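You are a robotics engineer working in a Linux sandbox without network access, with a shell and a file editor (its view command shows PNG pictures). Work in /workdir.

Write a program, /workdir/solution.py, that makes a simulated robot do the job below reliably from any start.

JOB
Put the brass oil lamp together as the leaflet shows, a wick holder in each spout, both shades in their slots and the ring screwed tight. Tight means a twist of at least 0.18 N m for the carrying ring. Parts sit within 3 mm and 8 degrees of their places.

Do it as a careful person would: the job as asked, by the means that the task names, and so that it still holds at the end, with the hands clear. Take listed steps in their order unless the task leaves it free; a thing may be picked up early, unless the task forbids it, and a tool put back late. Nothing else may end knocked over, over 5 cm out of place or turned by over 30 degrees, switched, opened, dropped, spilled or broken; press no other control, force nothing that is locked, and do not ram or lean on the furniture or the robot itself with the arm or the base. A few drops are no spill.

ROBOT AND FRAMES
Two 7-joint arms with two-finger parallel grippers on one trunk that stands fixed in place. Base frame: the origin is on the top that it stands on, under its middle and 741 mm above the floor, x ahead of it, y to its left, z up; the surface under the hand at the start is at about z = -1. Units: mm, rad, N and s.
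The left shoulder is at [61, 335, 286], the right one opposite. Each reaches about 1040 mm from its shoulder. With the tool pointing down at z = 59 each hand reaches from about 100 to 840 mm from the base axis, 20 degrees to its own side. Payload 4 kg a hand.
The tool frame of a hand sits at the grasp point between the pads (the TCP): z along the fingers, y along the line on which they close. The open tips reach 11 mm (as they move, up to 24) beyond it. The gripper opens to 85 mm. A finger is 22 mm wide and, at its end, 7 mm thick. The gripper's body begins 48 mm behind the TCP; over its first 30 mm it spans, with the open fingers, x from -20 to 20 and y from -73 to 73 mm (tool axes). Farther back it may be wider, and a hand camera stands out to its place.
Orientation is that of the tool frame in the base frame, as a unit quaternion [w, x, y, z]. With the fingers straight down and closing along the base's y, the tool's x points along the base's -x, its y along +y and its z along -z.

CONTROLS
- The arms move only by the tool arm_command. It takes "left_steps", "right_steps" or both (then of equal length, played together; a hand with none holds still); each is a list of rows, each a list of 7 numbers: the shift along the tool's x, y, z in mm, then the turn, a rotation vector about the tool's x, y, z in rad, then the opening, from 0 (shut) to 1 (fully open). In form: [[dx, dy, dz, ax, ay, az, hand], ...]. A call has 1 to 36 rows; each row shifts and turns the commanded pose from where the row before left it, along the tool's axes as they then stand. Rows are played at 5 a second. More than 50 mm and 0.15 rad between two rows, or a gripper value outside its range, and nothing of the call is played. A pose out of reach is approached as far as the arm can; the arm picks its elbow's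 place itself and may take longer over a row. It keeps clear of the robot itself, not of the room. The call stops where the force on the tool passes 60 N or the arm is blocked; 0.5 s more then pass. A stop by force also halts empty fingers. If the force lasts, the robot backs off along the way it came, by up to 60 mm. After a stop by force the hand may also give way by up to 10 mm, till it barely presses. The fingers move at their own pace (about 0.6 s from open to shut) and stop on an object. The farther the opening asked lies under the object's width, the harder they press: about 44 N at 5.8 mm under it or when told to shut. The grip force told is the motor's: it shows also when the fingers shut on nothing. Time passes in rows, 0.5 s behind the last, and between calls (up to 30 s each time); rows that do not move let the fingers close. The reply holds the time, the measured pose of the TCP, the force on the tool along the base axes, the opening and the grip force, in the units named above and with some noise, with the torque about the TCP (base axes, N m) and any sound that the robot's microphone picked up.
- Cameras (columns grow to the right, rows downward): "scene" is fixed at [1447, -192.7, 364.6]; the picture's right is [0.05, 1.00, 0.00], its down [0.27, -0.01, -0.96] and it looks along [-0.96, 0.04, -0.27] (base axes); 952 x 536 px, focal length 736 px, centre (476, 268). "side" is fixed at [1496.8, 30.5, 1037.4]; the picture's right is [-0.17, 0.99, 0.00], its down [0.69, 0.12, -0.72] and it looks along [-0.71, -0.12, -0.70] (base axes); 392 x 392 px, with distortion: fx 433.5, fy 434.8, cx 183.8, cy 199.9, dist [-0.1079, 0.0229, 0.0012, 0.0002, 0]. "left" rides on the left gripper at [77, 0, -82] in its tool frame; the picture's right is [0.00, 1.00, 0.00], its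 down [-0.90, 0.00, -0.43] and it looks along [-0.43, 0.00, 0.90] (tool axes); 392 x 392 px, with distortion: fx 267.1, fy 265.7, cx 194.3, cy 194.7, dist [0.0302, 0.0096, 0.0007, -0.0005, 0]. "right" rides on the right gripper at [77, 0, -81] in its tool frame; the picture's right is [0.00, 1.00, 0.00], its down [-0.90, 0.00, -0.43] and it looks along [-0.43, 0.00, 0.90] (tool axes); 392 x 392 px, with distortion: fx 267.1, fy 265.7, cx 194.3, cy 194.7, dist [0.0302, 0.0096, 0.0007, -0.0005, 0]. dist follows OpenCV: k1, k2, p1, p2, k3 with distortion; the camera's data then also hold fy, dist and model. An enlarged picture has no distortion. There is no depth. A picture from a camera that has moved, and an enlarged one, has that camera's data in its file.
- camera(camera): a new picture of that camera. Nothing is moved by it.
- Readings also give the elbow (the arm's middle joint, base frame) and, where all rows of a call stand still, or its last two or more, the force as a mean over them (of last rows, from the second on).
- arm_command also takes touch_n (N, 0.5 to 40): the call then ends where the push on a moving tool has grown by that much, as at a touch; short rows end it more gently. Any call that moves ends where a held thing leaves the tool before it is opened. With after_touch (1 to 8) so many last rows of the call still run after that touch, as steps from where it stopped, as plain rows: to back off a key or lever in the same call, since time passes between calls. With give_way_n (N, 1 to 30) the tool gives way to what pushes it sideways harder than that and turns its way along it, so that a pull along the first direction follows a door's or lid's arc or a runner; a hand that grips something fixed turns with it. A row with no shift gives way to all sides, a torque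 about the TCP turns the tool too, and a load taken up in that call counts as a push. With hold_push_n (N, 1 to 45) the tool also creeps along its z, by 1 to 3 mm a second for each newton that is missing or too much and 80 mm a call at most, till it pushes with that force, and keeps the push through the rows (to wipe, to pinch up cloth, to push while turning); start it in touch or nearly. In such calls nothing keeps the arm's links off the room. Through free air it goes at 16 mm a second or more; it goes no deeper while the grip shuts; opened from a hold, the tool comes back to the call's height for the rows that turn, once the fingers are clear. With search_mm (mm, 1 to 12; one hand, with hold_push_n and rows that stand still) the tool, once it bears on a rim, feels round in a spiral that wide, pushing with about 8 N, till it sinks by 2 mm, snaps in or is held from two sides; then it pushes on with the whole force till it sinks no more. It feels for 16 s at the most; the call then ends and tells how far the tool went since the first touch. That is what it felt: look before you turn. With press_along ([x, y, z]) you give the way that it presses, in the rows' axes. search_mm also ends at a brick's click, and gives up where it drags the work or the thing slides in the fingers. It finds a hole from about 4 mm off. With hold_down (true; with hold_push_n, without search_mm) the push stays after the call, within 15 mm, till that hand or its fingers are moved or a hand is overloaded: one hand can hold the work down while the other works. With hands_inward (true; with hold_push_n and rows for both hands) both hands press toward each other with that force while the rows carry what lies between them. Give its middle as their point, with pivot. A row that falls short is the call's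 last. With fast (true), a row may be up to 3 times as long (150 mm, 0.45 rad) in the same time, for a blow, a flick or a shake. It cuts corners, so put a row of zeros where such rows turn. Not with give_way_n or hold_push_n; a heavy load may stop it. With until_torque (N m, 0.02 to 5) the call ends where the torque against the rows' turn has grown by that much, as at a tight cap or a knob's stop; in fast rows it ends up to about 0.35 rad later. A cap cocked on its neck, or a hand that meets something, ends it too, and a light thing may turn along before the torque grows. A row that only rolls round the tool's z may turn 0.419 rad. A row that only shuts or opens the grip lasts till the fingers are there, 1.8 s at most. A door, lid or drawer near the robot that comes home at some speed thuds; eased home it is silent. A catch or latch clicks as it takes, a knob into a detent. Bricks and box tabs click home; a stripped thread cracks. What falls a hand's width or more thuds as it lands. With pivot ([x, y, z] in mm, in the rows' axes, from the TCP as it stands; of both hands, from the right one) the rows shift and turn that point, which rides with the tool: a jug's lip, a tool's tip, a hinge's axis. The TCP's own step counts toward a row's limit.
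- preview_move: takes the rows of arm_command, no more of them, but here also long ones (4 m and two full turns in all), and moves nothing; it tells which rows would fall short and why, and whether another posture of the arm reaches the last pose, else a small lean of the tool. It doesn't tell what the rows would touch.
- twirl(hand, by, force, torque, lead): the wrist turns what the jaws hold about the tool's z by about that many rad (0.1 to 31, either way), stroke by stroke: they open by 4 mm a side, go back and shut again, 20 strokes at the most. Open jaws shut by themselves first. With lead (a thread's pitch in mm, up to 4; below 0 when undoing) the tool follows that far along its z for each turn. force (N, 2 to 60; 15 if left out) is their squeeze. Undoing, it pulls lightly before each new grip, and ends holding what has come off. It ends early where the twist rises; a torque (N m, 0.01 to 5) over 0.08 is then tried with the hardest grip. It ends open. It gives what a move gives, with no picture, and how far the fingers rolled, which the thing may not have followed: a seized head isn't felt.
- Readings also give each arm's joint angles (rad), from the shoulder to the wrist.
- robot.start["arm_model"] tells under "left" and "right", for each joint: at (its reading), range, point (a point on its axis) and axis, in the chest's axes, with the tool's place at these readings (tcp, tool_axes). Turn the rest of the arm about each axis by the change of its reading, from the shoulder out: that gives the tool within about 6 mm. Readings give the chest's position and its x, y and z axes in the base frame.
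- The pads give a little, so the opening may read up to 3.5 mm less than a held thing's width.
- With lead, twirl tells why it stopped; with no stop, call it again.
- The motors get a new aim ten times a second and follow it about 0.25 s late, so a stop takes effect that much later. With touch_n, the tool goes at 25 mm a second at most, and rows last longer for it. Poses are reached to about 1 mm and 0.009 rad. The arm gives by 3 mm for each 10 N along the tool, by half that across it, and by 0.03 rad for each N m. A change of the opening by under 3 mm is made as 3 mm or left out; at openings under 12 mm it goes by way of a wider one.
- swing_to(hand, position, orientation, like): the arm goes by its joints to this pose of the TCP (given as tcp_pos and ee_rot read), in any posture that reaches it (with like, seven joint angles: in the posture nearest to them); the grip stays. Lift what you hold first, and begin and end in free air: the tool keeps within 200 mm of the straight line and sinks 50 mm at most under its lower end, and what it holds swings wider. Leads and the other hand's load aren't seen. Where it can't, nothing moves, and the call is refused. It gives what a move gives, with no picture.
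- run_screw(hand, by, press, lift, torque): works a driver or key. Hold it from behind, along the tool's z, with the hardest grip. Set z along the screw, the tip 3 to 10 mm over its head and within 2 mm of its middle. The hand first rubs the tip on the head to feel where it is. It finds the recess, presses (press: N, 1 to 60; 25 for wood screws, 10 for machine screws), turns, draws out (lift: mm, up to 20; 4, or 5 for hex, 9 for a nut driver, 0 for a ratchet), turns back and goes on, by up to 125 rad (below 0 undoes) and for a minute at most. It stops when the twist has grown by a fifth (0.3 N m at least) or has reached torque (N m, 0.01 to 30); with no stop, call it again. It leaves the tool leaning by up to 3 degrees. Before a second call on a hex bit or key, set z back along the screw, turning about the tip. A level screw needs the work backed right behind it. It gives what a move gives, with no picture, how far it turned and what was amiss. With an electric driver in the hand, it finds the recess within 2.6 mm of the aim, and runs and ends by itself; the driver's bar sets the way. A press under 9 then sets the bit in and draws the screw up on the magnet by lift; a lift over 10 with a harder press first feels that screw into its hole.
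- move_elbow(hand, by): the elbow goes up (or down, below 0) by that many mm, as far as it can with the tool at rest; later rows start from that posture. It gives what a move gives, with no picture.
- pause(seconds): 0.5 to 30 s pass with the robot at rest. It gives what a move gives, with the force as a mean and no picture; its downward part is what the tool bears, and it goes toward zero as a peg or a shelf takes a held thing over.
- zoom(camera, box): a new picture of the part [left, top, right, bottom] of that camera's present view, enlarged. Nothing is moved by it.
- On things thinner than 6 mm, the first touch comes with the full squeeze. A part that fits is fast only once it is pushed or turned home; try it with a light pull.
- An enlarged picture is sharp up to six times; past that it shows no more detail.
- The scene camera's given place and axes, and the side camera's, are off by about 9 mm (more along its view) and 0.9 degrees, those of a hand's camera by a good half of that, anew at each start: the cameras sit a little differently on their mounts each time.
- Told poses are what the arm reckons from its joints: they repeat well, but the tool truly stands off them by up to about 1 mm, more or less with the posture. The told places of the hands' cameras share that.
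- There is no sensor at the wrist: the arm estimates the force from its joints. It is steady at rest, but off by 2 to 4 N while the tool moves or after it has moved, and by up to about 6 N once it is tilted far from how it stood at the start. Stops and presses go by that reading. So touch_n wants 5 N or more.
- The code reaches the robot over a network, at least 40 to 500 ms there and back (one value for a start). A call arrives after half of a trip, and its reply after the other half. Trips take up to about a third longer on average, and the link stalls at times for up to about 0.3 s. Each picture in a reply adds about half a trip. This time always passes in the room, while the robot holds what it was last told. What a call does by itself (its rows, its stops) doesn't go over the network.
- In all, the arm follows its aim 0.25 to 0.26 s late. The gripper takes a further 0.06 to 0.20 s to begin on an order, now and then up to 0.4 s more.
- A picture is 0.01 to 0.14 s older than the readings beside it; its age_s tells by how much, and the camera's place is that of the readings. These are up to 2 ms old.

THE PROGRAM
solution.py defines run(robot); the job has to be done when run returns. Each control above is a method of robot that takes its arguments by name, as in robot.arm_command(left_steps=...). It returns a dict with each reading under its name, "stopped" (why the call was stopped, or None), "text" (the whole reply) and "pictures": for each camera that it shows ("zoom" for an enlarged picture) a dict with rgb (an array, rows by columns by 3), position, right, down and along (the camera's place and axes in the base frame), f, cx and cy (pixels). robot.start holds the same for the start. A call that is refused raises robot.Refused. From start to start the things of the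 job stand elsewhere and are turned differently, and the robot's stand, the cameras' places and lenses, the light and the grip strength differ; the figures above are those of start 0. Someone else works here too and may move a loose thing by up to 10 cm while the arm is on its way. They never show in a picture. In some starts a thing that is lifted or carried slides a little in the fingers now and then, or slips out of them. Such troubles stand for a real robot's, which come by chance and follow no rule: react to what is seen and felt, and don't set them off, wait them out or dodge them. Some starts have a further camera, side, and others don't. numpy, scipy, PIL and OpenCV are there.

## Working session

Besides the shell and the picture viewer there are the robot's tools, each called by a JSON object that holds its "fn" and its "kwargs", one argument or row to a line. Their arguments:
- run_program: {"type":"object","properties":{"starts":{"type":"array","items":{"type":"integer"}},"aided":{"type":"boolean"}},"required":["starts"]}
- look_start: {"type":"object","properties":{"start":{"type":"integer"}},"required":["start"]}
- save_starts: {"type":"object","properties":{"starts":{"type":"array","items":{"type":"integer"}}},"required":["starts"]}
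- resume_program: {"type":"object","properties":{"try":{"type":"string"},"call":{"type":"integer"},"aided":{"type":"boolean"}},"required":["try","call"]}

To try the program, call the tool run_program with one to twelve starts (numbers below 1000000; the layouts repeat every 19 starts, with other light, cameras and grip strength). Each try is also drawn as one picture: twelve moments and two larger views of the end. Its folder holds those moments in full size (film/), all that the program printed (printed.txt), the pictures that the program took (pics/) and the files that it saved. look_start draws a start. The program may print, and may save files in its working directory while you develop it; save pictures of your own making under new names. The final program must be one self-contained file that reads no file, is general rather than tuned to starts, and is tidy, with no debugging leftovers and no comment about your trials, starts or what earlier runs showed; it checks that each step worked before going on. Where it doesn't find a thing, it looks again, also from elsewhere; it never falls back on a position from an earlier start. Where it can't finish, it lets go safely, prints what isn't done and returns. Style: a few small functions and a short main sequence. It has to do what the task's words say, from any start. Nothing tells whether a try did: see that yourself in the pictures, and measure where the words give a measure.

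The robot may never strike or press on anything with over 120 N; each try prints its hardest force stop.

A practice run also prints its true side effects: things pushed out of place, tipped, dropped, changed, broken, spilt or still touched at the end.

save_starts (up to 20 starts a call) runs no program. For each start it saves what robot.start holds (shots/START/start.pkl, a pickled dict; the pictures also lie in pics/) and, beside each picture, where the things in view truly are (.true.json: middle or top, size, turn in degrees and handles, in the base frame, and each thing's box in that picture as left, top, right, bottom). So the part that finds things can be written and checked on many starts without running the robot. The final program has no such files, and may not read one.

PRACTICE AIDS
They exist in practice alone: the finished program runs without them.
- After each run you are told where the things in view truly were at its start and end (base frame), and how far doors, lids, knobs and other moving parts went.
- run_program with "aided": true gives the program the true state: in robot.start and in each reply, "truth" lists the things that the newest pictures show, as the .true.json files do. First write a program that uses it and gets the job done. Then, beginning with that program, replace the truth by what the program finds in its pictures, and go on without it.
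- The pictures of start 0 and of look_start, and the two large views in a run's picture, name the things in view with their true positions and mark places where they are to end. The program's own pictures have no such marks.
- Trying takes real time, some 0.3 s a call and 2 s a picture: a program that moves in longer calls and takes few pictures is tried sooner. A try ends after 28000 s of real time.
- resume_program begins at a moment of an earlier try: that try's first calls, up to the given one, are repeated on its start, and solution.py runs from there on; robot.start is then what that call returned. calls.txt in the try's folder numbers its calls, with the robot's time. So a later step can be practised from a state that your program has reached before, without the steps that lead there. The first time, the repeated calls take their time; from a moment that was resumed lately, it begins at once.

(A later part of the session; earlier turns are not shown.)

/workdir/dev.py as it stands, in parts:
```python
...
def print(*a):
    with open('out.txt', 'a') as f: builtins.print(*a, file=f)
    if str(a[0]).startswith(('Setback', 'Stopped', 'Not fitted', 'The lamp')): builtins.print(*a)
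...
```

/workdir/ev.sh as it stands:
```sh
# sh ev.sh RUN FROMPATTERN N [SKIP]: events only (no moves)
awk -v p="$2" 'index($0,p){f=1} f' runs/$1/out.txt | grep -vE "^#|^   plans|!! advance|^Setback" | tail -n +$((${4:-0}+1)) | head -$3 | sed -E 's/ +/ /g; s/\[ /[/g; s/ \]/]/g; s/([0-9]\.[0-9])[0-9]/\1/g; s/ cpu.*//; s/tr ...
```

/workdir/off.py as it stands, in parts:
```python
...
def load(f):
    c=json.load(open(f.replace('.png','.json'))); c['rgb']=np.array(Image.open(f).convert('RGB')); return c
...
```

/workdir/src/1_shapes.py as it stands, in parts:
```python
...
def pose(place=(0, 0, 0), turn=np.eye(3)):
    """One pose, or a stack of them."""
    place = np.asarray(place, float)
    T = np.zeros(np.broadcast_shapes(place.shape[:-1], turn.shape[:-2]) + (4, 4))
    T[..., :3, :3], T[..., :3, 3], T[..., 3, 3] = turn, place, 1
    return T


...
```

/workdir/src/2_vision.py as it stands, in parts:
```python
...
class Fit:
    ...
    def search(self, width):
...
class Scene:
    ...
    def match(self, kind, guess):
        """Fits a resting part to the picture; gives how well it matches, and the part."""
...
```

```bash
cd /workdir && cat src/2_vision.py
```

```text
# ---------------------------------------------------------------- pictures

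class Picture:
    """An undistorted picture from a camera at `eye`; screens are (shape, pose) pairs that may hide things."""

    def __init__(self, data, eye, screens=()):
        self.rgb = np.asarray(data["rgb"], np.float32)
        self.eye, self.screens = eye, list(screens)
        self.f, self.centre = data["f"], np.array([data["cx"], data["cy"]]) - 0.5
        self.size = np.array(self.rgb.shape[1::-1])
        self.tones = cv2.GaussianBlur(np.sqrt(self.rgb + 4), (0, 0), 0.9)

    def project(self, points):
        local = apply(inv(self.eye), points)
        return self.centre + self.f * local[..., :2] / np.maximum(local[..., 2:], 5)

    def holds(self, pixels, border=0):
        return ((pixels >= border) & (pixels <= self.size - 1 - border)).all(-1)

    def scale_at(self, point):
        """Pixels to the mm."""
        return self.f / max(apply(inv(self.eye), point)[2], 5)

    def point_at(self, pixel, height):
        ray = self.eye[:3, :3] @ [*(pixel - self.centre) / self.f, 1]
        return self.eye[:3, 3] + ray * (height - self.eye[2, 3]) / min(ray[2], -0.01)

    def part_ahead(self, piece):
        """What lies ahead of the camera of a convex piece."""
        depths = apply(inv(self.eye), piece)[:, 2:] - 5
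        ahead = depths[:, 0] > 0
        shares = depths[ahead, None] / (depths[ahead, None] - depths[~ahead])
        cuts = piece[ahead, None] + shares * (piece[~ahead] - piece[ahead, None])
        return np.vstack([piece[ahead], cuts.reshape(-1, 3)])

    def mask(self, solids):
        """The pixels that these (shape, pose) pairs cover."""
        mask = np.zeros(self.rgb.shape[:2], np.uint8)
        for shape, T in solids:
            pieces = [self.part_ahead(apply(T, piece)) for piece in shape.pieces]
            fill(mask, [self.project(piece) for piece in pieces if len(piece)])
        return mask > 0

    @cached_property
    def colours(self):
        """Masks of the blue table, brass, wood, and all that is pale."""
        red, green, blue = cv2.GaussianBlur(self.rgb, (0, 0), 0.8).transpose(2, 0, 1)
        table = (blue - red > 0.3 * blue + 6) & (blue > green + 4)
        brass = (green - blue > 0.38 * green + 4) & (red > blue) | (green > 215) & (2 * green - red - blue > 45)
        pale = ~table & ~brass & (green > 90)
        wood = pale & (red - blue > 0.1 * red) & (green - blue > 0.04 * green)
        return SimpleNamespace(table=table, brass=brass, pale=pale, wood=wood)

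    def has_colour_of(self, part):
        """Whether brass shows at the part's place; the collar alone is not of brass."""
        mask = self.mask([part.solid])
        return (self.colours.brass[mask].sum() > 0.15 * mask.sum()) != (part.kind is COLLAR)

    def cotton_at(self, T):
        """How much of the wick's white end shows, if a wick holder is at T."""
        mask = self.mask([(COTTON, T)])
        return self.colours.pale[mask].sum() / max(mask.sum(), 1)

    def right_way_round(self, T):
        """The pose of a wick holder that may as well lie end for end."""
        return max(T, T @ pose(37 * UP) @ turned("y", 180), key=self.cotton_at)

    def edge_field(self, blur):
        """Strength and doubled direction of the edges, so that all clear edges count alike."""
        gy, gx = np.gradient(self.tones, axis=(0, 1))
        xx, xy, yy = (gx * gx).sum(2), (gx * gy).sum(2), (gy * gy).sum(2)
        around = cv2.GaussianBlur(xx + yy, (0, 0), 3)
        return cv2.GaussianBlur(np.dstack([xx - yy, 2 * xy]) / (around + 0.03)[..., None], (0, 0), blur)


def fill(canvas, clouds):
    for cloud in clouds:
        cv2.fillConvexPoly(canvas, cv2.convexHull(np.round(cloud * 16).astype(np.int32)), 1, shift=4)


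def sample(image, pixels):
    pixels = pixels.astype(np.float32)
    return cv2.remap(image, pixels[..., 0], pixels[..., 1], cv2.INTER_LINEAR, borderMode=cv2.BORDER_REPLICATE)


def trace(picture, loop, spacing):
    """Points along a closed line in space, with the line's normals in the picture."""
    loop = np.vstack([loop, loop[:1]])
    steps = np.diff(picture.project(loop), axis=0)
    lengths = norm(steps, axis=1) + 1e-9
    ends = np.cumsum(lengths)
    at = np.arange(spacing / 2, ends[-1], spacing)
    i = np.searchsorted(ends, at)
    points = loop[i + 1] - (loop[i + 1] - loop[i]) * ((ends[i] - at) / lengths[i])[:, None]
    return points, steps[i, ::-1] * [1, -1] / lengths[i, None]


def outline(picture, shape, T, screens, spacing=5):
    """The points of the shape's edges that the picture can show past the screens, with their normals."""
    eye, loops = picture.eye[:3, 3], []
    for piece in shape.pieces:
        piece = apply(T, piece)
        loops.append(piece[cv2.convexHull(picture.project(piece).astype(np.float32), returnPoints=False)[:, 0]])
    for rim in shape.rims:
        rim = apply(T, rim)
        if np.cross(rim[1] - rim[0], rim[2] - rim[1]) @ (eye - rim[0]) > 0:
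            loops.append(rim)
    points, normals = map(np.vstack, zip(*[trace(picture, loop, spacing) for loop in loops]))
    seen = picture.holds(picture.project(points), 4)
    for solid, at in [(shape, T)] + screens:
        seen[seen] = ~solid.hides(at, points[seen], eye)
    return points[seen], normals[seen]


def edge_offsets(picture, pixels, normals, reach):
    """How far along each normal the best edge lies, and how clear it is (0 to 1)."""
    along = np.arange(-reach - 1, reach + 1.1, 0.5)
    tones = sample(picture.tones, pixels[:, None] + along[:, None] * normals[:, None])
    slope, along = norm(tones[:, 2:] - tones[:, :-2], axis=2), along[2:-2]
    before, here, after = slope[:, :-2], slope[:, 1:-1], slope[:, 2:]
    peaks = here * ((here >= before) & (here > after))
    best = np.arange(len(pixels)), np.argmax(peaks * np.exp(-(along / reach) ** 2), 1)
    bend = np.minimum(before[best] - 2 * here[best] + after[best], -1e-6)
    offsets = along[best[1]] + np.clip(0.25 * (before[best] - after[best]) / bend, -0.5, 0.5)
    return offsets, np.clip((peaks[best] - 0.08) / 0.2, 0, 1)


class Fit:
    """Lays a shape's edges onto those in the pictures, starting from a guess.

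    `spread` tells how far the guess may be off along and about `axes`.
    The result is `pose`, and `quality`: the share of the edges that were found there.
    """

    def __init__(self, shape, guess, pictures, spread, axes=np.eye(3)):
        self.shape, self.guess, self.pictures = shape, guess, pictures
        self.frame, self.spread = pose(apply(guess, shape.middle), axes), np.array(spread, float)
        self.change, self.quality = np.zeros(6), 0.0
        for width in (1.0, 0.3, 0.1):
            self.search(width)
        for reach in (4, 3, 2.5, 2.5, 2.5):
            self.snap(reach)
        self.pose = self.motion(self.change) @ guess

    def motion(self, change):
        change = change * self.spread
        return self.frame @ pose(change[:3], Rotation.from_rotvec(change[3:], degrees=True).as_matrix()) @ inv(self.frame)

    def edges(self):
        """For each picture: the edge pixels, their normals, how they move with the pose, and weights that favour rare directions."""
        now = self.motion(self.change)
        nudges = [self.motion(self.change + step) @ inv(now) for step in np.eye(6) * 0.01]
        for picture in self.pictures:
            points, normals = outline(picture, self.shape, now @ self.guess, picture.screens)
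            if len(points) >= 10:
                pixels = picture.project(points)
                flow = np.stack([picture.project(apply(nudge, points)) - pixels for nudge in nudges], 2) / 0.01
                rarity = 1 / (0.05 + ((normals @ (normals.T @ normals)) * normals).sum(1) / len(normals))
                yield picture, pixels, normals, flow, rarity / rarity.mean()

    def search(self, width):
        trials = RANDOM.normal(size=(1200, 6)) * width * np.linspace(0, 1, 1200)[:, None] ** 0.3
        scores = np.zeros(len(trials))
        for picture, pixels, normals, flow, rarity in self.edges():
            some = slice(None, None, 1 + len(pixels) // 250)
            (nx, ny), flow = normals[some].T, flow[some]
            field = picture.edge_field(np.clip(0.12 * width * np.sqrt((flow ** 2).sum((1, 2)).mean()), 0.8, 7))
            moved = pixels[some] + (trials @ flow.reshape(-1, 6).T).reshape(len(trials), -1, 2)
            scores += (sample(field, moved) * np.stack([nx * nx - ny * ny, 2 * nx * ny], 1)).sum(2) @ rarity[some]
        self.change += trials[np.argmax(scores * (1 - 0.006 * ((self.change + trials) ** 2).sum(1)))]

    def snap(self, reach):
        system, pull, found = np.eye(6), -self.change, [[0.0]]
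        for picture, pixels, normals, flow, rarity in self.edges():
            offsets, clear = edge_offsets(picture, pixels, normals, reach)
            rows = np.einsum("nk,nkd->nd", normals, flow)
            weights = 0.3 * rarity * clear / (1 + (3 * offsets / reach) ** 2)
            system, pull = system + rows.T * weights @ rows, pull + rows.T @ (weights * offsets)
            found.append(rarity * clear * (abs(offsets) < 1.6))
        self.change += np.linalg.solve(system, pull)
        self.quality = np.concatenate(found).mean()


def best_of(fits):
    return max(fits, key=lambda fit: fit.quality)


def grown(mask, by):
    return cv2.distanceTransform((~mask).astype(np.uint8), cv2.DIST_L2, 5) <= by


def opened(mask, by):
    return grown(~grown(~mask, by), by)


def patches(mask, least):
    """The connected patches of a mask that have at least so many pixels, the largest first."""
    labels, _ = ndimage.label(mask)
    sizes = np.bincount(labels.ravel())
    return [labels == label for label in np.argsort(-sizes) if label and sizes[label] >= least]


def large(mask, least):
    return np.any([np.zeros_like(mask), *patches(mask, least)], axis=0)


def stencil(mask, scale):
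    """Weights that sum votes of 1 on the mask and of -1 around it to 1."""
    band = grown(mask, max(3 * scale, 1.5)) & ~mask
    return (mask / max(mask.sum(), 1) - band / max(band.sum(), 1)).astype(np.float32) / 2


COARSE = 0.8  # pixels to the mm at which outlines are searched for


class Scene:
    """A picture of the table. `votes` is 1 where a part may be, -1 where none is and 0 where it cannot tell."""

    def __init__(self, picture, table):
        self.picture, self.table = picture, table
        self.scale = picture.scale_at(picture.point_at(picture.size / 2, table))
        self.hidden = grown(np.pad(picture.mask(picture.screens)[1:-1, 1:-1], 1, constant_values=True), 2)
        bulk = large(opened(picture.colours.pale, 1), 500 * self.scale ** 2)
        ground = large(picture.colours.table | grown(bulk, 1), 130 * self.scale ** 2)
        self.votes = np.where(self.hidden, 0, np.where(opened(~ground, 1), 1, -1)).astype(np.float32)

    def covered_by(self, parts):
        return grown(self.picture.mask([part.solid for part in parts]), 1.5 + 3 * self.scale)

    def lacks(self, part):
        """Whether the bare table shows at the part's place."""
        mask = opened(self.picture.mask([part.solid]), 2)
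        bare = self.picture.colours.table & ~self.hidden
        return (self.covered_by([part]) & ~bare).sum() < 0.3 * mask.sum()

    def suspects(self):
        """The patches that have a part's size and lie on the table or on wood."""
        colours = self.picture.colours
        for patch in patches(self.votes > 0, 70 * self.scale ** 2):
            area, around = patch.sum() / self.scale ** 2, grown(patch, 2 + 3 * self.scale) & (self.votes < 0)
            stout = area < 3000 and opened(patch, 5 * self.scale).any()
            if area < 60000 and (stout or colours.brass[patch].sum() > 25 * self.scale ** 2):
                if (colours.table | colours.wood)[around].sum() > 0.5 * around.sum():
                    yield patch

    def is_cut(self, part):
        return (self.covered_by([part]) & self.hidden).any()

    def place_of(self, patch, height):
        return self.picture.point_at(np.argwhere(patch).mean(0)[::-1], height)

    def coarse_votes(self):
        shrink = COARSE / self.scale
        return np.pad(cv2.resize(self.votes, None, fx=shrink, fy=shrink, interpolation=cv2.INTER_AREA), (100, 102))

    def likeness(self, part, votes, low, high):
        """How well the part's outline suits the coarse votes, with its middle slid to each pixel from low to high."""
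        centred = [self.picture.project(apply(part.pose, piece)) - self.picture.project(part.middle)
                   for piece in part.kind.shape.pieces]
        clouds = [np.clip(cloud * COARSE / self.scale, -90, 90) for cloud in centred]
        half = abs(np.vstack(clouds)).max(0).astype(int) + 5
        mask = np.zeros(2 * half[::-1] + 1, np.uint8)
        fill(mask, [cloud + half for cloud in clouds])
        (left, top), (right, bottom) = low - half + 100, high + half + 101
        return cv2.matchTemplate(votes[top:bottom, left:right], stencil(mask > 0, COARSE), cv2.TM_CCORR)

    def moved_to(self, part, pixel):
        """The part at its height, with its middle at a coarse pixel."""
        return part.moved_to(self.picture.point_at((pixel + 0.5) * self.scale / COARSE - 0.5, part.middle[2]))

    def slide(self, part, votes, pixels):
        """Slides a resting part over the coarse pixels of a patch; gives the best score and the part there."""
        scores = self.likeness(self.moved_to(part, pixels.mean(0)), votes, pixels.min(0), pixels.max(0))
        _, score, _, best = cv2.minMaxLoc(scores)
        return score, self.moved_to(part, pixels.min(0) + best)

    def rate(self, kind, fit):
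        """How well a fitted part matches the picture, from 0 to 1."""
        weights = stencil(self.picture.mask([(kind.shape, fit.pose)]), self.scale)
        agreement = (weights * self.votes).sum() / max(abs(weights * self.votes).sum(), 0.75)
        return 0.6 * agreement + 0.4 * fit.quality

    def match(self, kind, guess):
        """Fits a resting part to the picture; gives how well it matches, and the part."""
        if lean_of(guess) > 20:
            axes, spread = np.eye(3), (1, 1, 5)
        else:
            axes, spread = guess[:3, :3], (3, 1, 4) if kind is SHADE else (0.01, 0.01, 5 * (kind.period > 90))
        fit = Fit(kind.shape, guess, [self.picture], (2.5, 2.5, 0.3, *spread), axes)
        part = Part(kind, fit.pose)
        return self.picture.has_colour_of(part) * self.rate(kind, fit) - 0.02 * (lean_of(guess) > 5), part

    def judge(self, part):
        """The best match of a part near its pose, or in one that looks much the same."""
        kind, guesses = part.kind, [part.pose]
        if kind is WICK and not part.is_upright():
            guesses = [self.picture.right_way_round(part.pose)]
        elif kind is SHADE and part.is_upright():
            plumb = pose(part.middle) @ turned("z", yaw_of(part.pose))
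            guesses = [plumb @ turned("x", lean) @ pose(-kind.shape.middle) for lean in (0, 0, 0, -11, -11, 11, 11)]
        match, part = max((self.match(kind, guess) for guess in guesses), key=first)
        if kind is FONT:
            part.pose = max(part.pose, part.pose @ turned("z", 90),
                            key=lambda T: Fit(FONT_HOLE, T, [self.picture], [0.2] * 6).quality)
        return match, part

    def identify(self, patch, kinds):
        """The part that best explains a patch or a good share of it, if any does."""
        votes = self.coarse_votes()
        pixels = (np.argwhere(patch)[::1 + patch.sum() // 300, ::-1] * COARSE / self.scale).astype(int)
        span = norm(np.ptp(pixels, axis=0)) / COARSE
        tried = [max((self.slide(Part(kind, T), votes, pixels) for T in kind.resting(lean, self.table)), key=first)
                 for kind in kinds if span > 0.7 * kind.shape.radius for lean in kind.leans]
        judged = [self.judge(part) for score, part in tried if score > max(0.4, max(tried, key=first)[0] - 0.25)]
        found = [(match + 0.3 * self.picture.mask([part.solid])[patch].mean(), part) for match, part in judged
                 if match > 0.66 and (part.kind.shape.radius > 50 or not self.is_cut(part))]
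        return max(found, key=first, default=(0, None))[1]

    def strangers(self, known):
        """The patches that the known parts do not account for."""
        covered = self.covered_by(known)
        return [patch for patch in self.suspects() if opened(patch & ~covered, 1).sum() > 70 * self.scale ** 2]

    def parts_in(self, patch, kinds):
        """The parts that make up a patch, taken off one at a time."""
        part = self.identify(patch, kinds)
        if part:
            yield part
            covered = self.covered_by([part]) & patch
            self.votes[covered] = 0
            for rest in patches(opened(patch & ~covered, 1), 70 * self.scale ** 2) if covered.any() else []:
                yield from self.parts_in(rest, kinds)


def locate(kind, scenes, place, hunches):
    """Finds a part that may lie any way near a place, in scenes from several sides; gives the match and the part."""
    points = place * [1, 1, 0] + np.mgrid[-40:40:1.5, -40:40:1.5, 1:55:3].reshape(3, -1).T + scenes[0].table * UP
    views, tried = [], []
    for scene in scenes:
        pixels = np.clip(scene.picture.project(points) + 0.5, 0, scene.picture.size - 1) * COARSE // scene.scale
        low, high = pixels.min(0).astype(int), pixels.max(0).astype(int)
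        views.append((scene, (scene.coarse_votes(), low, high), tuple((pixels - low).astype(int).T[::-1])))
    for turn in Rotation.random(15 * kind.period + 300, RANDOM).as_matrix():
        part = Part(kind, pose(turn=turn)).moved_to(place)
        scores = sum(scene.likeness(part, *window)[index] for scene, window, index in views)
        tried.append((scores.max(), part.moved_to(points[scores.argmax()])))
    pictures = [scene.picture for scene in scenes]
    guesses = hunches * 3 + [part.pose for _, part in sorted(tried, key=first)[-20:]]
    for _ in range(2):
        fits = [Fit(kind.shape, guess, pictures, (1.5, 1.5, 3, 7, 7, 5)) for guess in guesses]
        match, fit = max(((np.mean([scene.rate(kind, fit) for scene in scenes]), fit) for fit in fits), key=first)
        guesses = [pictures[0].right_way_round(fit.pose) if kind is WICK else fit.pose] * 4
    part = Part(kind, fit.pose)
    return match * any(picture.has_colour_of(part) for picture in pictures), part
```

```bash
cd /workdir && cat tk.py; python tk.py 021_start0 "foot" | tail -12 | cut -c1-170; grep -nE "INJECT|^Setback|stopped" runs/021_start0/out.txt | grep -v "changed by as much" | cut -c1-200 | tail -30
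```

```text
"""true track of a thing through a run's pictures: python tk.py RUN NAME"""
import sys,pickle,numpy as np
L=pickle.load(open(f'runs/{sys.argv[1]}/log.pkl','rb')); seen=[]
for i,c in enumerate(L):
    for t in c['truth'] or []:
        if t['name'].endswith(sys.argv[2]):
            v=np.r_[t['centre'],t['tilt']]
            if not any(abs(v-o).max()<=2 for o in seen): seen.append(v); print(f"p{i} t{c['t']:.0f} {c['tag']} {c['side'][0]}",*np.round(t['centre']).astype(int),'y',round(t['yaw']),'t',round(t['tilt']),end=' | ')
print()
p0 t10 calibrate l 407 -155 104 y 144 t 0 | p87 t809 look_around l 399 -164 104 y 155 t 0 | 
213:   INJECT font cover
219:Setback: the font cover is not in the hand.
317:#482 t707.1 take l [ 98.6 -33.9  78.2] [-164.93  -19.98  179.91] w 0.0 F [2.5, -1.7, -1.3] Mz -0.2 q [ 0.7  0.6 -0.6  2.1  0.   0.5  1.6] stopped in row 6 (left hand): the held thing left the tool
318:   INJECT collar
324:Setback: the collar is not in the hand.
366:#548 t798.4 take l [349.   10.1  62.5] [  56.24  -60.8  -179.62] w 0.0 F [3.6, 1.8, -2.4] Mz 0.41 q [ 1.5  1.1  0.3  1.4  0.5  1.4 -2.5] stopped in row 7 (left hand): the held thing left the tool;
369:Setback: the carrying ring is not in the hand.
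446:   INJECT carrying ring
452:Setback: the carrying ring is not in the hand.
563:#828 t1289.7 roll r [ 399.2 -164.   251.4] [ -51.34    0.1  -179.54] w 6.8 F [-2.6, 1.6, 0.0] Mz -0.07 q [-0.3  0.4 -1.   1.8  0.3  1.2 -1.7] stopped in row 9 (right hand): the torque grew by the 
571:#835 t1302.6 roll r [ 399.6 -165.6  252.1] [ 97.38   0.01 179.84] w 6.8 F [-1.1, -0.4, -1.9] Mz -0.21 q [-0.4  0.9 -1.7  1.8  0.9  1.5  0.3] stopped in row 2 (right hand): the torque grew by the a
612:   INJECT shade
618:Setback: the shade is not in the hand.
676:Setback: the shade is not in the hand.
706:Setback: the shade is not in the hand.
736:Setback: the shade is not in the hand.
773:#1190 t1811.0 stay l [319.   -3.1  28.1] [102.49  18.2  178.96] w 0.0 F [1.0, 0.6, -0.2] Mz -0.12 q [ 0.6  0.7 -0.3  2.2 -0.4 -0.  -2.2] stopped in row 1 (left hand): the held thing left the tool;
776:Setback: the shade is not in the hand.
807:Setback: the shade is not in the hand.
```

```bash
cd /workdir && cat > seg.sh <<'E'
# sh seg.sh RUN FROM TO : compact log lines
sed -n "$2,$3p" runs/$1/out.txt | sed -E 's/ +/ /g; s/\[ /[/g; s/ \]/]/g; s/; the commanded pose.*//; s/the force on the tool changed by as much as was asked/TOUCH/; s/ \((left|right) hand\)//; s/([0-9]\.[0-9])[0-9]/\1/g; s/ Mz [-.0-9]+ q \[[^]]*\]//' | grep -v preview | cut -c1-${W:-170}
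E
sh seg.sh 021_start0 345 380; python - <<'E'
import pickle,numpy as np
L=pickle.load(open('/workdir/runs/021_start0/log.pkl','rb'))
for i in range(80,90):
    c=L[i]; print(i,c['t'],c['tag'],[(t['name'][-6:],np.round(t['centre']).tolist(),t['yaw'],t['tilt']) for t in c['truth'] if t['name'].endswith(('foot','ring'))])
E
```

```text
#520 t756.9 settle l [408. -150. 238.7] [-94.2 -25.6 179.6] w 31.9 F [2.8, 1.1, -0.5]
#521 t760.1 lower l [407.7 -149.5 216.3] [-94.2 -25.6 179.6] w 31.9 F [1.8, -1.5, -2.2]
#522 t762.7 lower l [408.1 -150.1 211.1] [-94.2 -25.6 179.6] w 31.9 F [2.6, -1.9, 0.0] stopped in row 7: TOUCH
 home True [0.3 0.2 2.1]
#523 t764.0 stay l [408. -150. 210.9] [-94.2 -25.6 179.6] w 44.8 F [2.5, -1.6, -0.8]
#525 t766.6 let_go l [409.3 -124. 280.1] [-94.2 -25.6 179.8] w 44.8 F [2.2, -1.9, -3.4]
 sits collar True [-0.9 -0.1 2.9] [2.9 0.2 -0.3] err [0.1 -0.2 -0.5] true yaw -98.0 tilt 0 pic 85 q [0.9 0.9 0.9 0.9 0.9 0.9 0.9]
== carrying ring [402.4 90.8 11.4] [-33.3 0. 100.7] cpu 82 call 526
 plans 0
 plans 103
#530 t774.7 follow l [398.1 -97.5 252.3] [-63.9 -32.4 179.8] w 52.8 F [0.6, -3.8, -1.8]
#532 t776.9 follow l [384.8 -70.8 207.1] [-33.6 -39.9 179.6] w 52.8 F [-0.9, -0.4, -1.1]
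#534 t780.2 follow l [373.4 -43.4 184.6] [-3.8 -46.5 -179.7] w 52.8 F [0.8, 1.3, -2.1]
#536 t783.7 follow l [360.5 -17.4 160.9] [26.9 -54.2 179.4] w 52.8 F [-0.1, 0.2, -2.4]
#538 t785.7 follow l [349.5 9.5 118.3] [56.1 -60.9 -179.3] w 52.8 F [2.3, 0.4, -1.1]
#539 t787.5 raise_elbow l [349.7 9.9 118.4] [55.9 -60.8 -179.1] w 52.8 F [2.7, 2.7, 0.1]
#541 t789.1 follow l [348.5 8.3 63.3] [56.5 -60.8 -179.7] w 52.8 F [3.3, 2.2, -1.0]
 plan carrying ring aside 20 left take [56.6 60.7] leave [45. -40.] w 39 [15.2 -0. 43.0]
#544 t791.5 take l [364.4 32.9 49.7] [57.2 -60.9 179.4] w 52.8 F [2.3, 2.0, -0.5]
#546 t794.5 take l [378.5 53.3 18.7] [56.8 -61.4 -179.9] w 52.8 F [1.6, 3.8, 0.7]
#547 t796.2 stay l [378.1 52.9 19.6] [56.8 -61.3 179.8] w 38.8 F [1.7, 1.0, 0.1]
#548 t798.4 take l [349. 10.1 62.5] [56.2 -60.8 -179.6] w 0.0 F [3.6, 1.8, -2.4] stopped in row 7: the held thing left the tool
 !! take the carrying ring is not in the hand
 !! advance the carrying ring is not in the hand
Setback: the carrying ring is not in the hand.
#549 t800.0 stay l [348.9 9.9 62.4] [56.2 -60.9 -179.5] w 52.4 F [3.7, 1.8, -2.1]
#551 t802.6 let_go l [320.3 -32.4 106.1] [55.6 -61.1 -178.8] w 52.1 F [3.1, 5.8, -6.0]
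#554 t806.2 follow l [319.3 -32. 327.2] [56.2 -60.6 179.7] w 52.4 F [1.8, -0.3, -2.0]
#556 t808.0 follow l [320.6 -32.3 359.7] [56.0 -61.1 -179.8] w 52.4 F [1.1, 1.1, -3.5]
#557 t809.4 stay l [320.5 -32.4 359.4] [56. -61.3 -179.9] w 85.1 F [1.4, 1.3, -3.7]
== carrying ring [373.6 46.3 11.4] [-29.8 0.0 100.9] cpu 86 call 559
 plans 0
 plans 0
 plans 687
#560 t847.8 swing l [380.1 559.7 379.7] [30.1 0.1 -179.7] w 85.1 F [5.1, 0.5, -1.2]
#564 t851.5 follow r [369.9 -392.5 333.4] [-2.8 -6.5 -179.9] w 52.1 F [-2.6, 0.3, -1.2]
80 722.5 look_around [('p foot', [407.0, -155.0, 104.0], 144.0, 0), ('g ring', [388.0, 69.0, 7.0], -34.0, 101)]
81 722.5 look_around [('p foot', [407.0, -155.0, 104.0], 144.0, 0), ('g ring', [388.0, 69.0, 7.0], -34.0, 101)]
82 733.3 take [('p foot', [407.0, -155.0, 104.0], 144.0, 0), ('g ring', [388.0, 69.0, 7.0], -34.0, 101)]
83 752.4 look_in_hand [('p foot', [407.0, -155.0, 104.0], 144.0, 0), ('g ring', [388.0, 69.0, 7.0], -34.0, 101)]
84 752.4 look_at_seat [('p foot', [407.0, -155.0, 104.0], 144.0, 0), ('g ring', [388.0, 69.0, 7.0], -34.0, 101)]
85 766.6 pose_in_seat [('p foot', [407.0, -155.0, 104.0], 144.0, 0), ('g ring', [388.0, 69.0, 7.0], -34.0, 101)]
86 789.1 take [('p foot', [407.0, -155.0, 104.0], 144.0, 0), ('g ring', [388.0, 69.0, 7.0], -34.0, 101)]
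87 809.4 look_around [('p foot', [399.0, -164.0, 104.0], 155.0, 0), ('g ring', [360.0, 23.0, 7.0], -32.0, 101)]
88 809.4 look_around [('p foot', [399.0, -164.0, 104.0], 155.0, 0), ('g ring', [360.0, 23.0, 7.0], -32.0, 101)]
89 858.3 take [('p foot', [399.0, -164.0, 104.0], 155.0, 0), ('g ring', [360.0, 23.0, 7.0], -32.0, 101)]
```

```bash
cd /workdir && W=150 sh seg.sh 021_start0 640 860 | grep -vE " (follow|raise_elbow|swing|let_go) |plans|!!|^==" | cut -c1-150
```

```text
#948 t1473.7 take r [211. 84.9 105.5] [-15.5 -0.1 -179.6] w 16.0 F [-0.8, 0.4, -0.1]
#950 t1476.9 take r [211.6 85.3 62.3] [-15.5 -0.2 179.9] w 16.0 F [-1.9, -0.7, 1.5]
#951 t1478.4 stay r [211.6 85.3 62.3] [-15.6 -0.2 179.9] w 3.0 F [-1.9, -0.8, 1.6]
#952 t1480.8 take r [211.1 83.9 136.6] [-15.6 -0.3 -179.8] w 3.0 F [-1.1, 1.3, -1.6]
 took [211.6 84.6 4.5] [-15.5 -0.3 0.0] err [1.4 -0.3 0.8] true yaw 165.0 tilt 0 pic 145 q [0.9 0.9 0.9 0.5 0.6 0.8 0.5]
 in hand moved [-0.3 -0.4 -0.2] [0.0 -0.1 -0.3] err [0.4 -0.4 -0.0] true yaw 157.0 tilt 0 pic 146 q [0.8 0.8 0.8 0.8 0.8 0.8 0.8]
 seat [331.9 -139.2 133.4] [-20.6 0. 0.] moved [-1.6 -2.3] 2.5 err [0.3 -0.5 -0.5] true yaw -21.0 tilt 0 pic 147 q [0.9 0.9 0.9 0.9 0.9]
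#961 t1491.2 settle r [332.9 -138.7 208.2] [-21.4 0.0 179.7] w 3.0 F [-3.2, 1.5, 0.0]
#962 t1493.2 lower r [332.8 -139.6 198.4] [-21.4 -0.0 179.6] w 3.0 F [-1.2, -0.4, 0.8]
#963 t1495.4 lower r [332.9 -139.1 192.1] [-21.4 0.0 179.7] w 3.0 F [-0.9, -0.9, 2.9] stopped in row 7: TOUCH
 home True [0.3 0.0 1.1]
#964 t1496.7 stay r [332.9 -139.1 192.] [-21.4 0.0 179.7] w 16.0 F [-1.3, -0.8, 2.4]
 sits shade True [0.3 -0.3 0.8] [-0.8 0.0 -0.4] err [0.9 -0.2 -0.2] true yaw 159.0 tilt 0 pic 148 q [0.8 0.7 0.7 0.7 0.8 0.3 0.3 0.4 0.4 0.3 0.3]
#973 t1507.9 stay r [529.1 -163.9 359.5] [19.3 -15.1 179.8] w 85.1 F [-2.4, -0.2, 0.5]
#979 t1514.2 stay r [370.7 -38.2 359.3] [42.9 -15.0 -179.8] w 85.1 F [0.0, -1.0, -0.1]
 sits shade True [-0.3 1.6 -0.5] [-0.7 -0.3 0.1] err [0.9 -0.2 -0.2] true yaw 159.0 tilt 0 pic 149 q [0.9 0.9 0.9 0.9 0.8 0.4 0.2 0.8 0.8 0.4 0.4]
 plan shade fit 14 left take [85.9 -18.2] leave [-110.6 70.] w 45.5 [-40.5 -0. 34.7]
#994 t1535.8 take l [367.9 22.9 64.1] [85.6 18.1 178.6] w 58.5 F [1.0, -1.0, -1.3]
#996 t1539.1 take l [368.8 14.5 21.5] [85.2 18.2 178.6] w 58.5 F [1.5, -2.7, 0.7]
#997 t1541.1 stay l [368.6 14.1 27.8] [85.4 18.0 178.6] w 0.0 F [0.4, 0.3, 12.6]
Setback: the shade is not in the hand.
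#998 t1543.6 stay l [368.5 14.8 28.5] [85.5 17.9 178.5] w 58.5 F [1.8, -2.5, -2.4]
#1006 t1552.6 stay l [368.4 32.8 359.7] [85.6 17.6 -179.7] w 85.1 F [0.5, -1.5, -2.3]
#1020 t1568.2 stay l [482.8 -2.1 360.4] [-38.0 -15.1 179.8] w 85.1 F [0.1, -1.1, -2.9]
#1027 t1575.0 stay l [325.1 124.5 359.6] [-37.5 -14.8 -179.8] w 85.1 F [3.8, -0.5, -3.3]
#1034 t1582.4 stay l [235.9 -57.9 360.2] [-65.2 -14.7 179.9] w 85.1 F [0.4, -1.8, -1.6]
 located 3 0.8 [356.6 -37.2 2.5] [-175. 1.3 92.1]
 examined shade [353.3 -2.0 0.] [356.6 -37.2 2.6] [-175. 1.3 92.1] err [-0.3 -0.1 1.3] true yaw 5.0 tilt 90 pic 159
 plan shade fit 15 left take [95. -22.1] leave [-110.6 70.] w 45.5 [-38.8 -0. 35.7]
#1048 t1611.6 take l [352.1 21.3 64.9] [94.1 20. 178.9] w 58.5 F [0.1, -0.2, -0.2]
#1050 t1615.0 take l [352.2 11.3 21.6] [93.6 20.0 179.0] w 58.5 F [0.3, -1.6, -0.6]
#1051 t1616.9 stay l [352.2 10.8 27.7] [93.6 20.3 179.4] w 0.0 F [-1.0, -2.2, 11.4]
Setback: the shade is not in the hand.
#1052 t1618.8 stay l [352.6 10.3 27.6] [93.7 20.2 179.3] w 58.5 F [0.5, -1.6, -2.0]
#1060 t1628.7 stay l [351.1 32.6 360.6] [94.2 20.2 -179.8] w 85.1 F [1.3, -1.4, -2.4]
#1074 t1643.6 stay l [471.2 -7.3 359.7] [-39.3 -15.3 -179.8] w 85.1 F [0.8, -1.4, -0.4]
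#1081 t1650.5 stay l [312.8 119.2 360.6] [-39.8 -14.7 -179.7] w 85.1 F [1.5, 0.3, -1.2]
#1088 t1657.3 stay l [225. -62.3 360.2] [-67. -15.2 -179.7] w 85.1 F [2.1, 1.2, -2.7]
 located 3 0.8 [348.1 -41.1 0.0] [-168.1 -3.3 88.0]
 examined shade [341.5 -7.0 -0.] [348.1 -41.1 0.3] [-168.1 -3.3 88.0] err [-0.7 0.3 1.5] true yaw 11.0 tilt 90 pic 169
 plan shade fit 19 left take [101.8 -18.0] leave [-110.6 70.] w 45.5 [-39.3 -0. 36.7]
#1102 t1686.8 take l [338.9 15.6 66.1] [102.9 17.5 -177.9] w 58.1 F [0.6, 1.1, 0.3]
#1104 t1689.8 take l [339.9 5.6 24.1] [103.0 18.0 -177.7] w 58.5 F [3.1, -0.1, 0.4]
#1105 t1691.6 stay l [341.5 5.9 27.7] [103.1 18.0 -177.9] w 0.0 F [1.9, 0.3, 5.4]
Setback: the shade is not in the hand.
#1106 t1694.0 stay l [341.7 5.8 27.6] [102.9 18.1 -178.0] w 58.5 F [0.7, -0.8, -2.0]
#1114 t1703.8 stay l [337.3 24.1 360.6] [102.2 17.8 179.7] w 85.1 F [0.4, -1.5, -2.5]
#1120 t1718.9 survey l [359.3 156.6 380.6] [-25.1 -16.3 179.7] w 85.1 F [0.0, 0.9, -2.6]
#1123 t1722.8 survey l [192.8 101.9 379.9] [24.2 1.1 -179.7] w 85.1 F [2.6, -0.7, -1.3]
#1128 t1730.9 survey r [369.6 -511.1 379.6] [-41.0 -14.3 179.9] w 85.1 F [-2.1, 1.1, 0.1]
#1133 t1736.6 survey r [642.3 -249.2 379.2] [-21.0 -21.5 179.6] w 85.1 F [-2.4, -0.8, -0.3]
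#1141 t1743.0 survey r [469.9 -213.4 380.2] [-6.1 -23.9 -179.7] w 85.1 F [-0.6, 0.2, 0.7]
#1147 t1749.0 survey r [188.3 -268.3 380.1] [-11.8 8.5 -179.8] w 85.1 F [-1.3, 0.9, -1.0]
 table -1.5 foot [399.3 -164.5 -1.5] [156.3 0. 0.] puzzles [] missing [] [('shade', 321, -13, 90)]
#1158 t1761.8 stay r [451.5 -13.6 360.4] [39.2 -15.0 -179.9] w 85.1 F [-0.1, 0.7, 1.2]
#1165 t1768.7 stay r [291.8 113.1 360.] [62.1 -14.9 -179.6] w 85.1 F [-0.2, -0.2, 0.0]
#1172 t1775.5 stay r [204.6 -69.7 359.7] [61.2 -14.6 179.7] w 85.1 F [-0.6, -1.3, 0.3]
 located 3 0.8 [329.5 -46.6 -0.4] [13.1 -1.1 -90.1]
 examined shade [321.0 -13.4 -0.] [329.5 -46.6 0.5] [13.1 -1.1 -90.1] err [0.7 1.7 0.4] true yaw 13.0 tilt 90 pic 195
 plan shade fit 16 left take [103.1 -20.1] leave [-110.6 70.] w 45.5 [-39.4 -0. 35.7]
#1187 t1805.9 take l [315.4 6.8 64.] [103.2 18.4 179.6] w 58.5 F [0.3, -0.9, -1.4]
#1189 t1809.2 take l [319.6 -1.7 21.1] [102.8 18.3 179.6] w 58.5 F [1.7, -2.0, 0.3]
#1190 t1811.0 stay l [319. -3.1 28.1] [102.4 18.2 178.9] w 0.0 F [1.0, 0.6, -0.2] stopped in row 1: the held thing left the tool
Setback: the shade is not in the hand.
#1191 t1812.9 stay l [319.4 -3. 27.7] [102.4 18.2 178.9] w 58.5 F [2.0, -0.9, -1.8]
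#1199 t1822.1 stay l [313.9 15.6 359.5] [102.8 18.1 179.8] w 85.1 F [2.5, -1.7, -3.7]
#1209 t1833.5 stay l [449.6 -17.6 360.8] [-41.4 -14.7 179.9] w 85.1 F [-1.2, -0.5, -2.0]
#1216 t1840.3 stay l [291.4 108.7 359.8] [-44.0 -14.7 -179.9] w 85.1 F [2.0, 1.6, -1.0]
#1223 t1847.0 stay l [202.6 -73.7 359.7] [-70.3 -15.2 179.7] w 85.1 F [1.8, -1.0, -1.9]
 located 3 0.9 [329.6 -51.0 3.1] [17.2 0.4 -92.1]
 examined shade [319.9 -17.5 -0.] [329.6 -51.0 2.5] [17.2 0.4 -92.1] err [-0.5 0.6 1.2] true yaw 17.0 tilt 90 pic 201
 plan shade fit 19 left take [107.2 -22.1] leave [-110.6 70.] w 45.5 [-38.4 -0. 36.2]
#1239 t1876.7 take l [312.7 5.1 65.4] [107.7 19.9 -179.6] w 58.5 F [2.7, 0.7, -0.6]
#1241 t1880.1 take l [316.4 -3.3 21.7] [107.7 19.9 -179.6] w 58.5 F [-0.2, -0.3, -0.7]
#1242 t1886.0 stay l [318.4 -5.1 27.8] [107.3 20.4 179.9] w 0.0 F [2.5, -1.0, 10.7]
Setback: the shade is not in the hand.
#1243 t1888.1 stay l [318.5 -4.9 28.] [107.1 20.5 179.8] w 58.5 F [1.6, -1.8, -0.1]
#1251 t1897.5 stay l [310.7 16. 360.5] [107.2 20.6 180.] w 85.1 F [2.2, 0.7, -2.9]
#1261 t1909.1 stay l [444.8 -24.8 360.3] [-42.3 -15.2 -179.8] w 85.1 F [1.8, -0.6, -1.9]
#1268 t1915.9 stay l [286.4 102.3 359.7] [-45.3 -15.1 -179.9] w 85.1 F [1.8, -1.4, -1.3]
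#1275 t1922.8 stay l [198.3 -80.3 360.1] [-71.0 -15.0 179.8] w 85.1 F [0.6, 1.1, -1.2]
 located 3 0.9 [322.1 -58.3 1.6] [12.7 -0.5 -91.1]
 examined shade [315.0 -24.3 -0.0] [322.1 -58.3 1.3] [12.7 -0.5 -91.1] err [-0.3 0.0 0.6] true yaw 13.0 tilt 90 pic 207
 plan shade fit 23 left take [102.7 -21.1] leave [-110.6 70.] w 45.5 [-38.7 -0. 36.2]
#1289 t1951.3 take l [309.5 -1.8 64.6] [101.9 20.3 179.3] w 58.5 F [0.4, 1.2, -0.4]
#1291 t1954.3 take l [312.1 -10.9 21.8] [102.6 20.1 179.9] w 58.5 F [-0.6, -0.4, -2.0]
#1292 t1956.2 stay l [312.5 -11.1 23.3] [102.6 20.2 179.8] w 46.0 F [-0.9, -0.6, 5.0]
#1293 t1958.6 take l [306.1 9.6 90.6] [102.5 20.3 179.4] w 46.0 F [2.5, 0.6, -3.2]
 took [322.5 -58.7 0.7] [12.5 -0.4 -90.1] err [0.1 -0.2 0.6] true yaw 13.0 tilt 90 pic 208 q [0.8]
 in hand moved [-0.4 0.8 0.3] [-0.2 0.4 -0.6] err [-0.1 0.2 0.2] true yaw 160.0 tilt 2 pic 209 q [0.8 0.8 0.8 0.9 0.8 0.8 0.8]
 seat [466.4 -190.1 133.4] [-20.7 0. 0.] moved [-0.2 -0.2] 0.1 err [0.1 -0.6 -0.5] true yaw -21.0 tilt 0 pic 210 q [0.8 0.8 0.8 0.8 0.8]
#1312 t1982.9 settle l [474.1 -168.5 199.4] [-110.9 -69.7 -179.3] w 46.0 F [0.7, -1.8, -1.1]
#1313 t1984.8 lower l [474.6 -168.7 190.] [-110.9 -69.6 -179.1] w 46.0 F [0.9, -1.3, -0.6]
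#1314 t1987.0 lower l [474.8 -168.5 183.7] [-111.4 -69.8 -178.7] w 46.0 F [-0.5, 0.7, 4.9]
 home True [0.2 -0. 1.1]
#1315 t1988.7 stay l [474.8 -168.5 183.5] [-111.8 -70. -178.5] w 58.5 F [-0.2, -0.7, 0.2]
 sits shade True [-0.8 -0.5 0.7] [-0.3 0.2 -0.1] err [0.4 -0.1 -0.2] true yaw 159.0 tilt 0 pic 211 q [0.9 0.8 0.9 0.9 0.8 0.7 0.5 0.9 0.9 0.7 0.7]
 sits wick holder True [-0.5 -1.4 0.7] [-0.0 -0.2 -0.7] err [-0.0 -0.2 -0.0] true yaw 89.0 tilt 0 pic 212 q [0.9 0.9 0.9 0.9 0.9 0.9 0.6]
 sits wick holder True [0.2 -0.0 0.1] [0.1 -0.6 -0.3] err [1.2 -0.2 -0.0] true yaw -30.0 tilt 0 pic 213 q [0.9 0.9 0.9 0.9 0.9 0.3 0.7]
 sits wick holder False [0.2 0.3 -1.0] [3.1 0.0 -0.3] err [-0.7 -0.9 -0.0] true yaw -124.0 tilt 0 pic 214 q [0.9 0.9 0.9 0.9 0.9 0. 0.1]
 sits wick holder False [0.7 0.0 -0.1] [-0. -0.4 0.3] err [0.4 -0.5 -0.0] true yaw -109.0 tilt 0 pic 215 q [0.9 0.9 0.8 0.9 0.9 0.5 0.6]
 sits shade True [0.6 1.5 0.5] [-2.0 -0.0 0.0] err [0.7 -0.3 -0.2] true yaw 159.0 tilt 0 pic 216 q [0.9 0.9 0.9 0.9 0.9 0.8 0.8 0.8 0.8 0.8 0.8]
 sits shade True [-0.5 -0.7 0.7] [-0.3 0.1 0.0] err [0.4 -0.1 -0.2] true yaw 159.0 tilt 0 pic 217 q [0.9 0.9 0.9 0.9 0.8 0.2 0.5 0.9 0.9 0.8 0.8]
```

```bash
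cd /workdir && cat > /tmp/q2.py <<'E'
import re,glob,numpy as np,collections
for f in sorted(glob.glob('runs/01[6-9]*/out.txt')+glob.glob('runs/02*/out.txt')):
    L=open(f).read().split('\n')
    tb=[l for l in L if 'felt table' in l]
    for i,l in enumerate(L):
        m=re.match(r'\s+plan shade (fit|aside) .* w (45.5|68.5)',l)
        if m:
            nxt=[x for x in L[i+1:i+12] if 'preview' not in x]
            st=[k for k,x in enumerate(nxt) if ' stay ' in x]
            if not st or any('!!' in x for x in nxt[:st[0]]): continue
            a,b=nxt[st[0]-1],nxt[st[0]]
            def p(x):
                v=[np.array(s.replace(',',' ').split(),float) for s in re.findall(r'\[([^\]]*)\]',x)[:4]]; return v
            va,vb=p(a),p(b)
            print(f[5:-8],m.group(2),'z',va[0][2].round(1),vb[0][2].round(1),'tilt',va[1][1].round(),'roll',(va[1][2]%360-180).round(1),'q6',va[3][5],'Fz',va[2][2],vb[2][2],'w',re.search(r' w (\S+)',b).group(1))
E
python /tmp/q2.py
```

```text
018_start12 45.5 z 13.9 15.3 tilt 18.0 roll 0.7 q6 0.8 Fz -1.2 2.7 w 46.0
018_start12 68.5 z 21.1 24.2 tilt -2.0 roll 0.4 q6 0.9 Fz 0.0 4.2 w 68.8
018_start12 45.5 z 10.9 12.3 tilt -54.0 roll -0.7 q6 1.0 Fz 2.9 4.9 w 46.0
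018_start20 45.5 z 13.2 19.3 tilt 19.0 roll -0.2 q6 1.3 Fz 0.4 8.4 w 0.0
018_start20 45.5 z 13.7 14.7 tilt 19.0 roll -0.2 q6 1.1 Fz 0.2 1.9 w 45.9
018_start26 68.5 z 25.1 26.7 tilt 21.0 roll 11.9 q6 1.4 Fz 0.7 3.8 w 68.8
018_start26 45.5 z 20.9 27.0 tilt 18.0 roll -0.9 q6 1.0 Fz 2.0 14.0 w 0.0
018_start26 45.5 z 22.2 23.3 tilt 19.0 roll 0.7 q6 1.0 Fz -1.3 0.9 w 46.0
018_start34 45.5 z 21.1 23.8 tilt 19.0 roll 0.6 q6 1.4 Fz 0.5 3.3 w 46.0
018_start34 45.5 z 21.2 28.2 tilt 20.0 roll 0.9 q6 0.8 Fz 1.1 0.0 w 0.0
018_start34 45.5 z 22.3 27.9 tilt 19.0 roll 2.4 q6 0.8 Fz -0.6 3.5 w 0.0
018_start34 45.5 z 21.2 23.4 tilt 19.0 roll 0.1 q6 0.8 Fz 2.2 6.2 w 46.0
019_start40 45.5 z 16.2 16.8 tilt 18.0 roll 0.3 q6 0.8 Fz 1.4 2.5 w 45.9
020_start7 68.5 z 15.5 24.8 tilt -1.0 roll -16.2 q6 0.7 Fz 2.2 20.5 w 2.2
020_start7 68.5 z 18.3 25.7 tilt 1.0 roll 17.2 q6 0.2 Fz 3.2 16.0 w 0.0
020_start7 68.5 z 19.8 18.0 tilt -29.0 roll -20.8 q6 -0.3 Fz 6.0 2.2 w 0.0
020_start7 45.5 z 13.6 14.4 tilt 14.0 roll -0.2 q6 1.1 Fz 1.5 5.1 w 46.1
020_start7 45.5 z 13.6 15.4 tilt 33.0 roll -0.9 q6 0.4 Fz 4.7 8.0 w 46.1
021_start0 45.5 z 21.5 27.8 tilt 18.0 roll -1.3 q6 0.2 Fz 0.7 12.6 w 0.0
021_start0 45.5 z 21.6 27.7 tilt 20.0 roll -1.0 q6 0.0 Fz -0.6 11.4 w 0.0
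021_start0 45.5 z 24.1 27.7 tilt 18.0 roll 2.2 q6 0.1 Fz 0.4 5.4 w 0.0
021_start0 45.5 z 21.1 28.1 tilt 18.0 roll -0.4 q6 -0.0 Fz 0.3 -0.2 w 0.0
021_start0 45.5 z 21.7 27.8 tilt 20.0 roll 0.4 q6 -0.1 Fz -0.7 10.7 w 0.0
021_start0 45.5 z 21.8 23.3 tilt 20.0 roll -0.1 q6 -0.1 Fz -2.0 5.0 w 46.0
021_start12 68.5 z 7.4 9.0 tilt -60.0 roll 1.1 q6 0.8 Fz -1.5 2.7 w 68.8
021_start12 45.5 z 11.6 13.1 tilt -52.0 roll -0.4 q6 1.4 Fz -0.8 1.6 w 46.0
021_start13 45.5 z 15.2 15.5 tilt 34.0 roll 6.7 q6 1.5 Fz 2.0 3.0 w 45.6
```

```bash
cd /workdir && W=150 sh ev.sh 021_start12 "INJECT shade" 40 | grep -v "^ sits\|located" | cut -c1-150 | head -30; grep -nE "did not get through" runs/021_start10/out.txt | head -3
```

```text
 INJECT shade arm
 !! take the shade arm is not in the hand
== shade arm [550.7 -428.1 -9.9] [50.9 0. 0.]
 plan shade arm fit 22 right take [-129.0 20.] leave [-51.4 20.] w 16 [-5.1 -0. 27.1]
 took [549.8 -428.4 -9.8] [-129.1 -0. 0.] err [-0.1 -0.4 -0.8] y 51.0 t0 pic 102 q [1.]
 in hand moved [-0.5 0.5 1.2] [0.0 0.0 -0.1] err [0.1 -1.1 0.0] y 128.0 t0 pic 103 q [0.9 0.9 0.9 0.9 0.9 0.9 0.9]
 seat [428.8 -133.8 123.9] [129.7 0. 0.] moved [-0.4 -0.2] 1.2 err [-0.1 -0.8 -1.0] y 130.0 t0 pic 104 q [0.9 0.8 0.8 0.9 0.6 0.7 0.6 0.6 0.6 0.7 0.7 
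 home True [0.3 -0.5 0.6]
== spool [347.0 -291.2 -10.0] [0. -0. -0.]
 plan spool fit 5 left take [-45. 20.] leave [-50.2 20.] w 28 [-13. -0. 44.6]
 INJECT spool
 !! take the spool is not in the hand
== spool [395.0 -285.1 3.9] [-95.5 0. 89.8]
 examined spool [373.0 -282.9 3.9] [394.9 -285.6 3.9] [-95.1 -0.0 90.] err [1.0 -0.8 -1.0] y -95.0 t90 pic 116
 plan spool fit 16 left take [-5.1 45.] leave [69.7 -45.] w 28 [25.8 -0. 40.8]
 !! take the hand did not get to the spool
== spool [394.4 -284.6 4.0] [-94.9 -0.0 90.2]
 examined spool [372.4 -282.7 3.9] [354.9 -282.1 3.9] [85.0 73.8 90.0] err [0.8 -0.9 -1.0] y -95.0 t90 pic 122
 plan spool fit 10 right take [-5.0 -40.0] leave [-35.2 50.] w 28 [-28.1 -0. 38.3]
 took [353.0 -281.2 4.3] [174.9 89.7 -179.9] err [-1.0 -0.0 -0.7] y -95.0 t90 pic 123 q [0.8]
 in hand moved [0.5 -0.2 -0.6] [-0.4 0.5 -0.5] err [0.2 -0.1 0.] y 164.0 t1 pic 124 q [0.9 0.9 0.9 0.8 0.8 0.8 0.8]
 seat [430.0 -134.0 135.9] [129.7 0. 0.] moved [1.1 -0.2] 0.0 err [1.0 -1.0 -1.0] y 130.0 t0 pic 125 q [0.9 0.9 0.9 0.9 0.9]
 home True [0.1 0.4 0.9]
== collar [124.1 257.3 -10.0] [-0. 0. -0.]
 plan collar fit 9 right take [120. 40.] leave [84.7 40.] w 31.5 [-10.2 -0. 24.0]
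 took [124.3 256.2 -10.0] [120. -0. 0.] err [0.3 1.2 -1.0] y 79.0 t0 pic 127 q [0.9]
 in hand moved [1.5 0.6 -1.7] [0.0 0.0 0.0] err [0.3 -0.4 1.6] y 43.0 t0 pic 128 q [0.9 0.9 0.9 0.9 0.9 0.8 0.8]
 seat [429.4 -133.1 175.9] [129.3 0. 0.] moved [-0.5 0.8] 0.4 err [0.4 -0.1 -1.0] y 130.0 t0 pic 129 q [0.9 0.9 0.9 0.9 0.9]
 home True [0.0 -0.4 2.4]
== carrying ring [153.6 140.0 3.0] [61.0 -0.0 100.9]
383:   !! set_out the right hand did not get through
384:   !! advance the right hand did not get through
385:Setback: the right hand did not get through.
```

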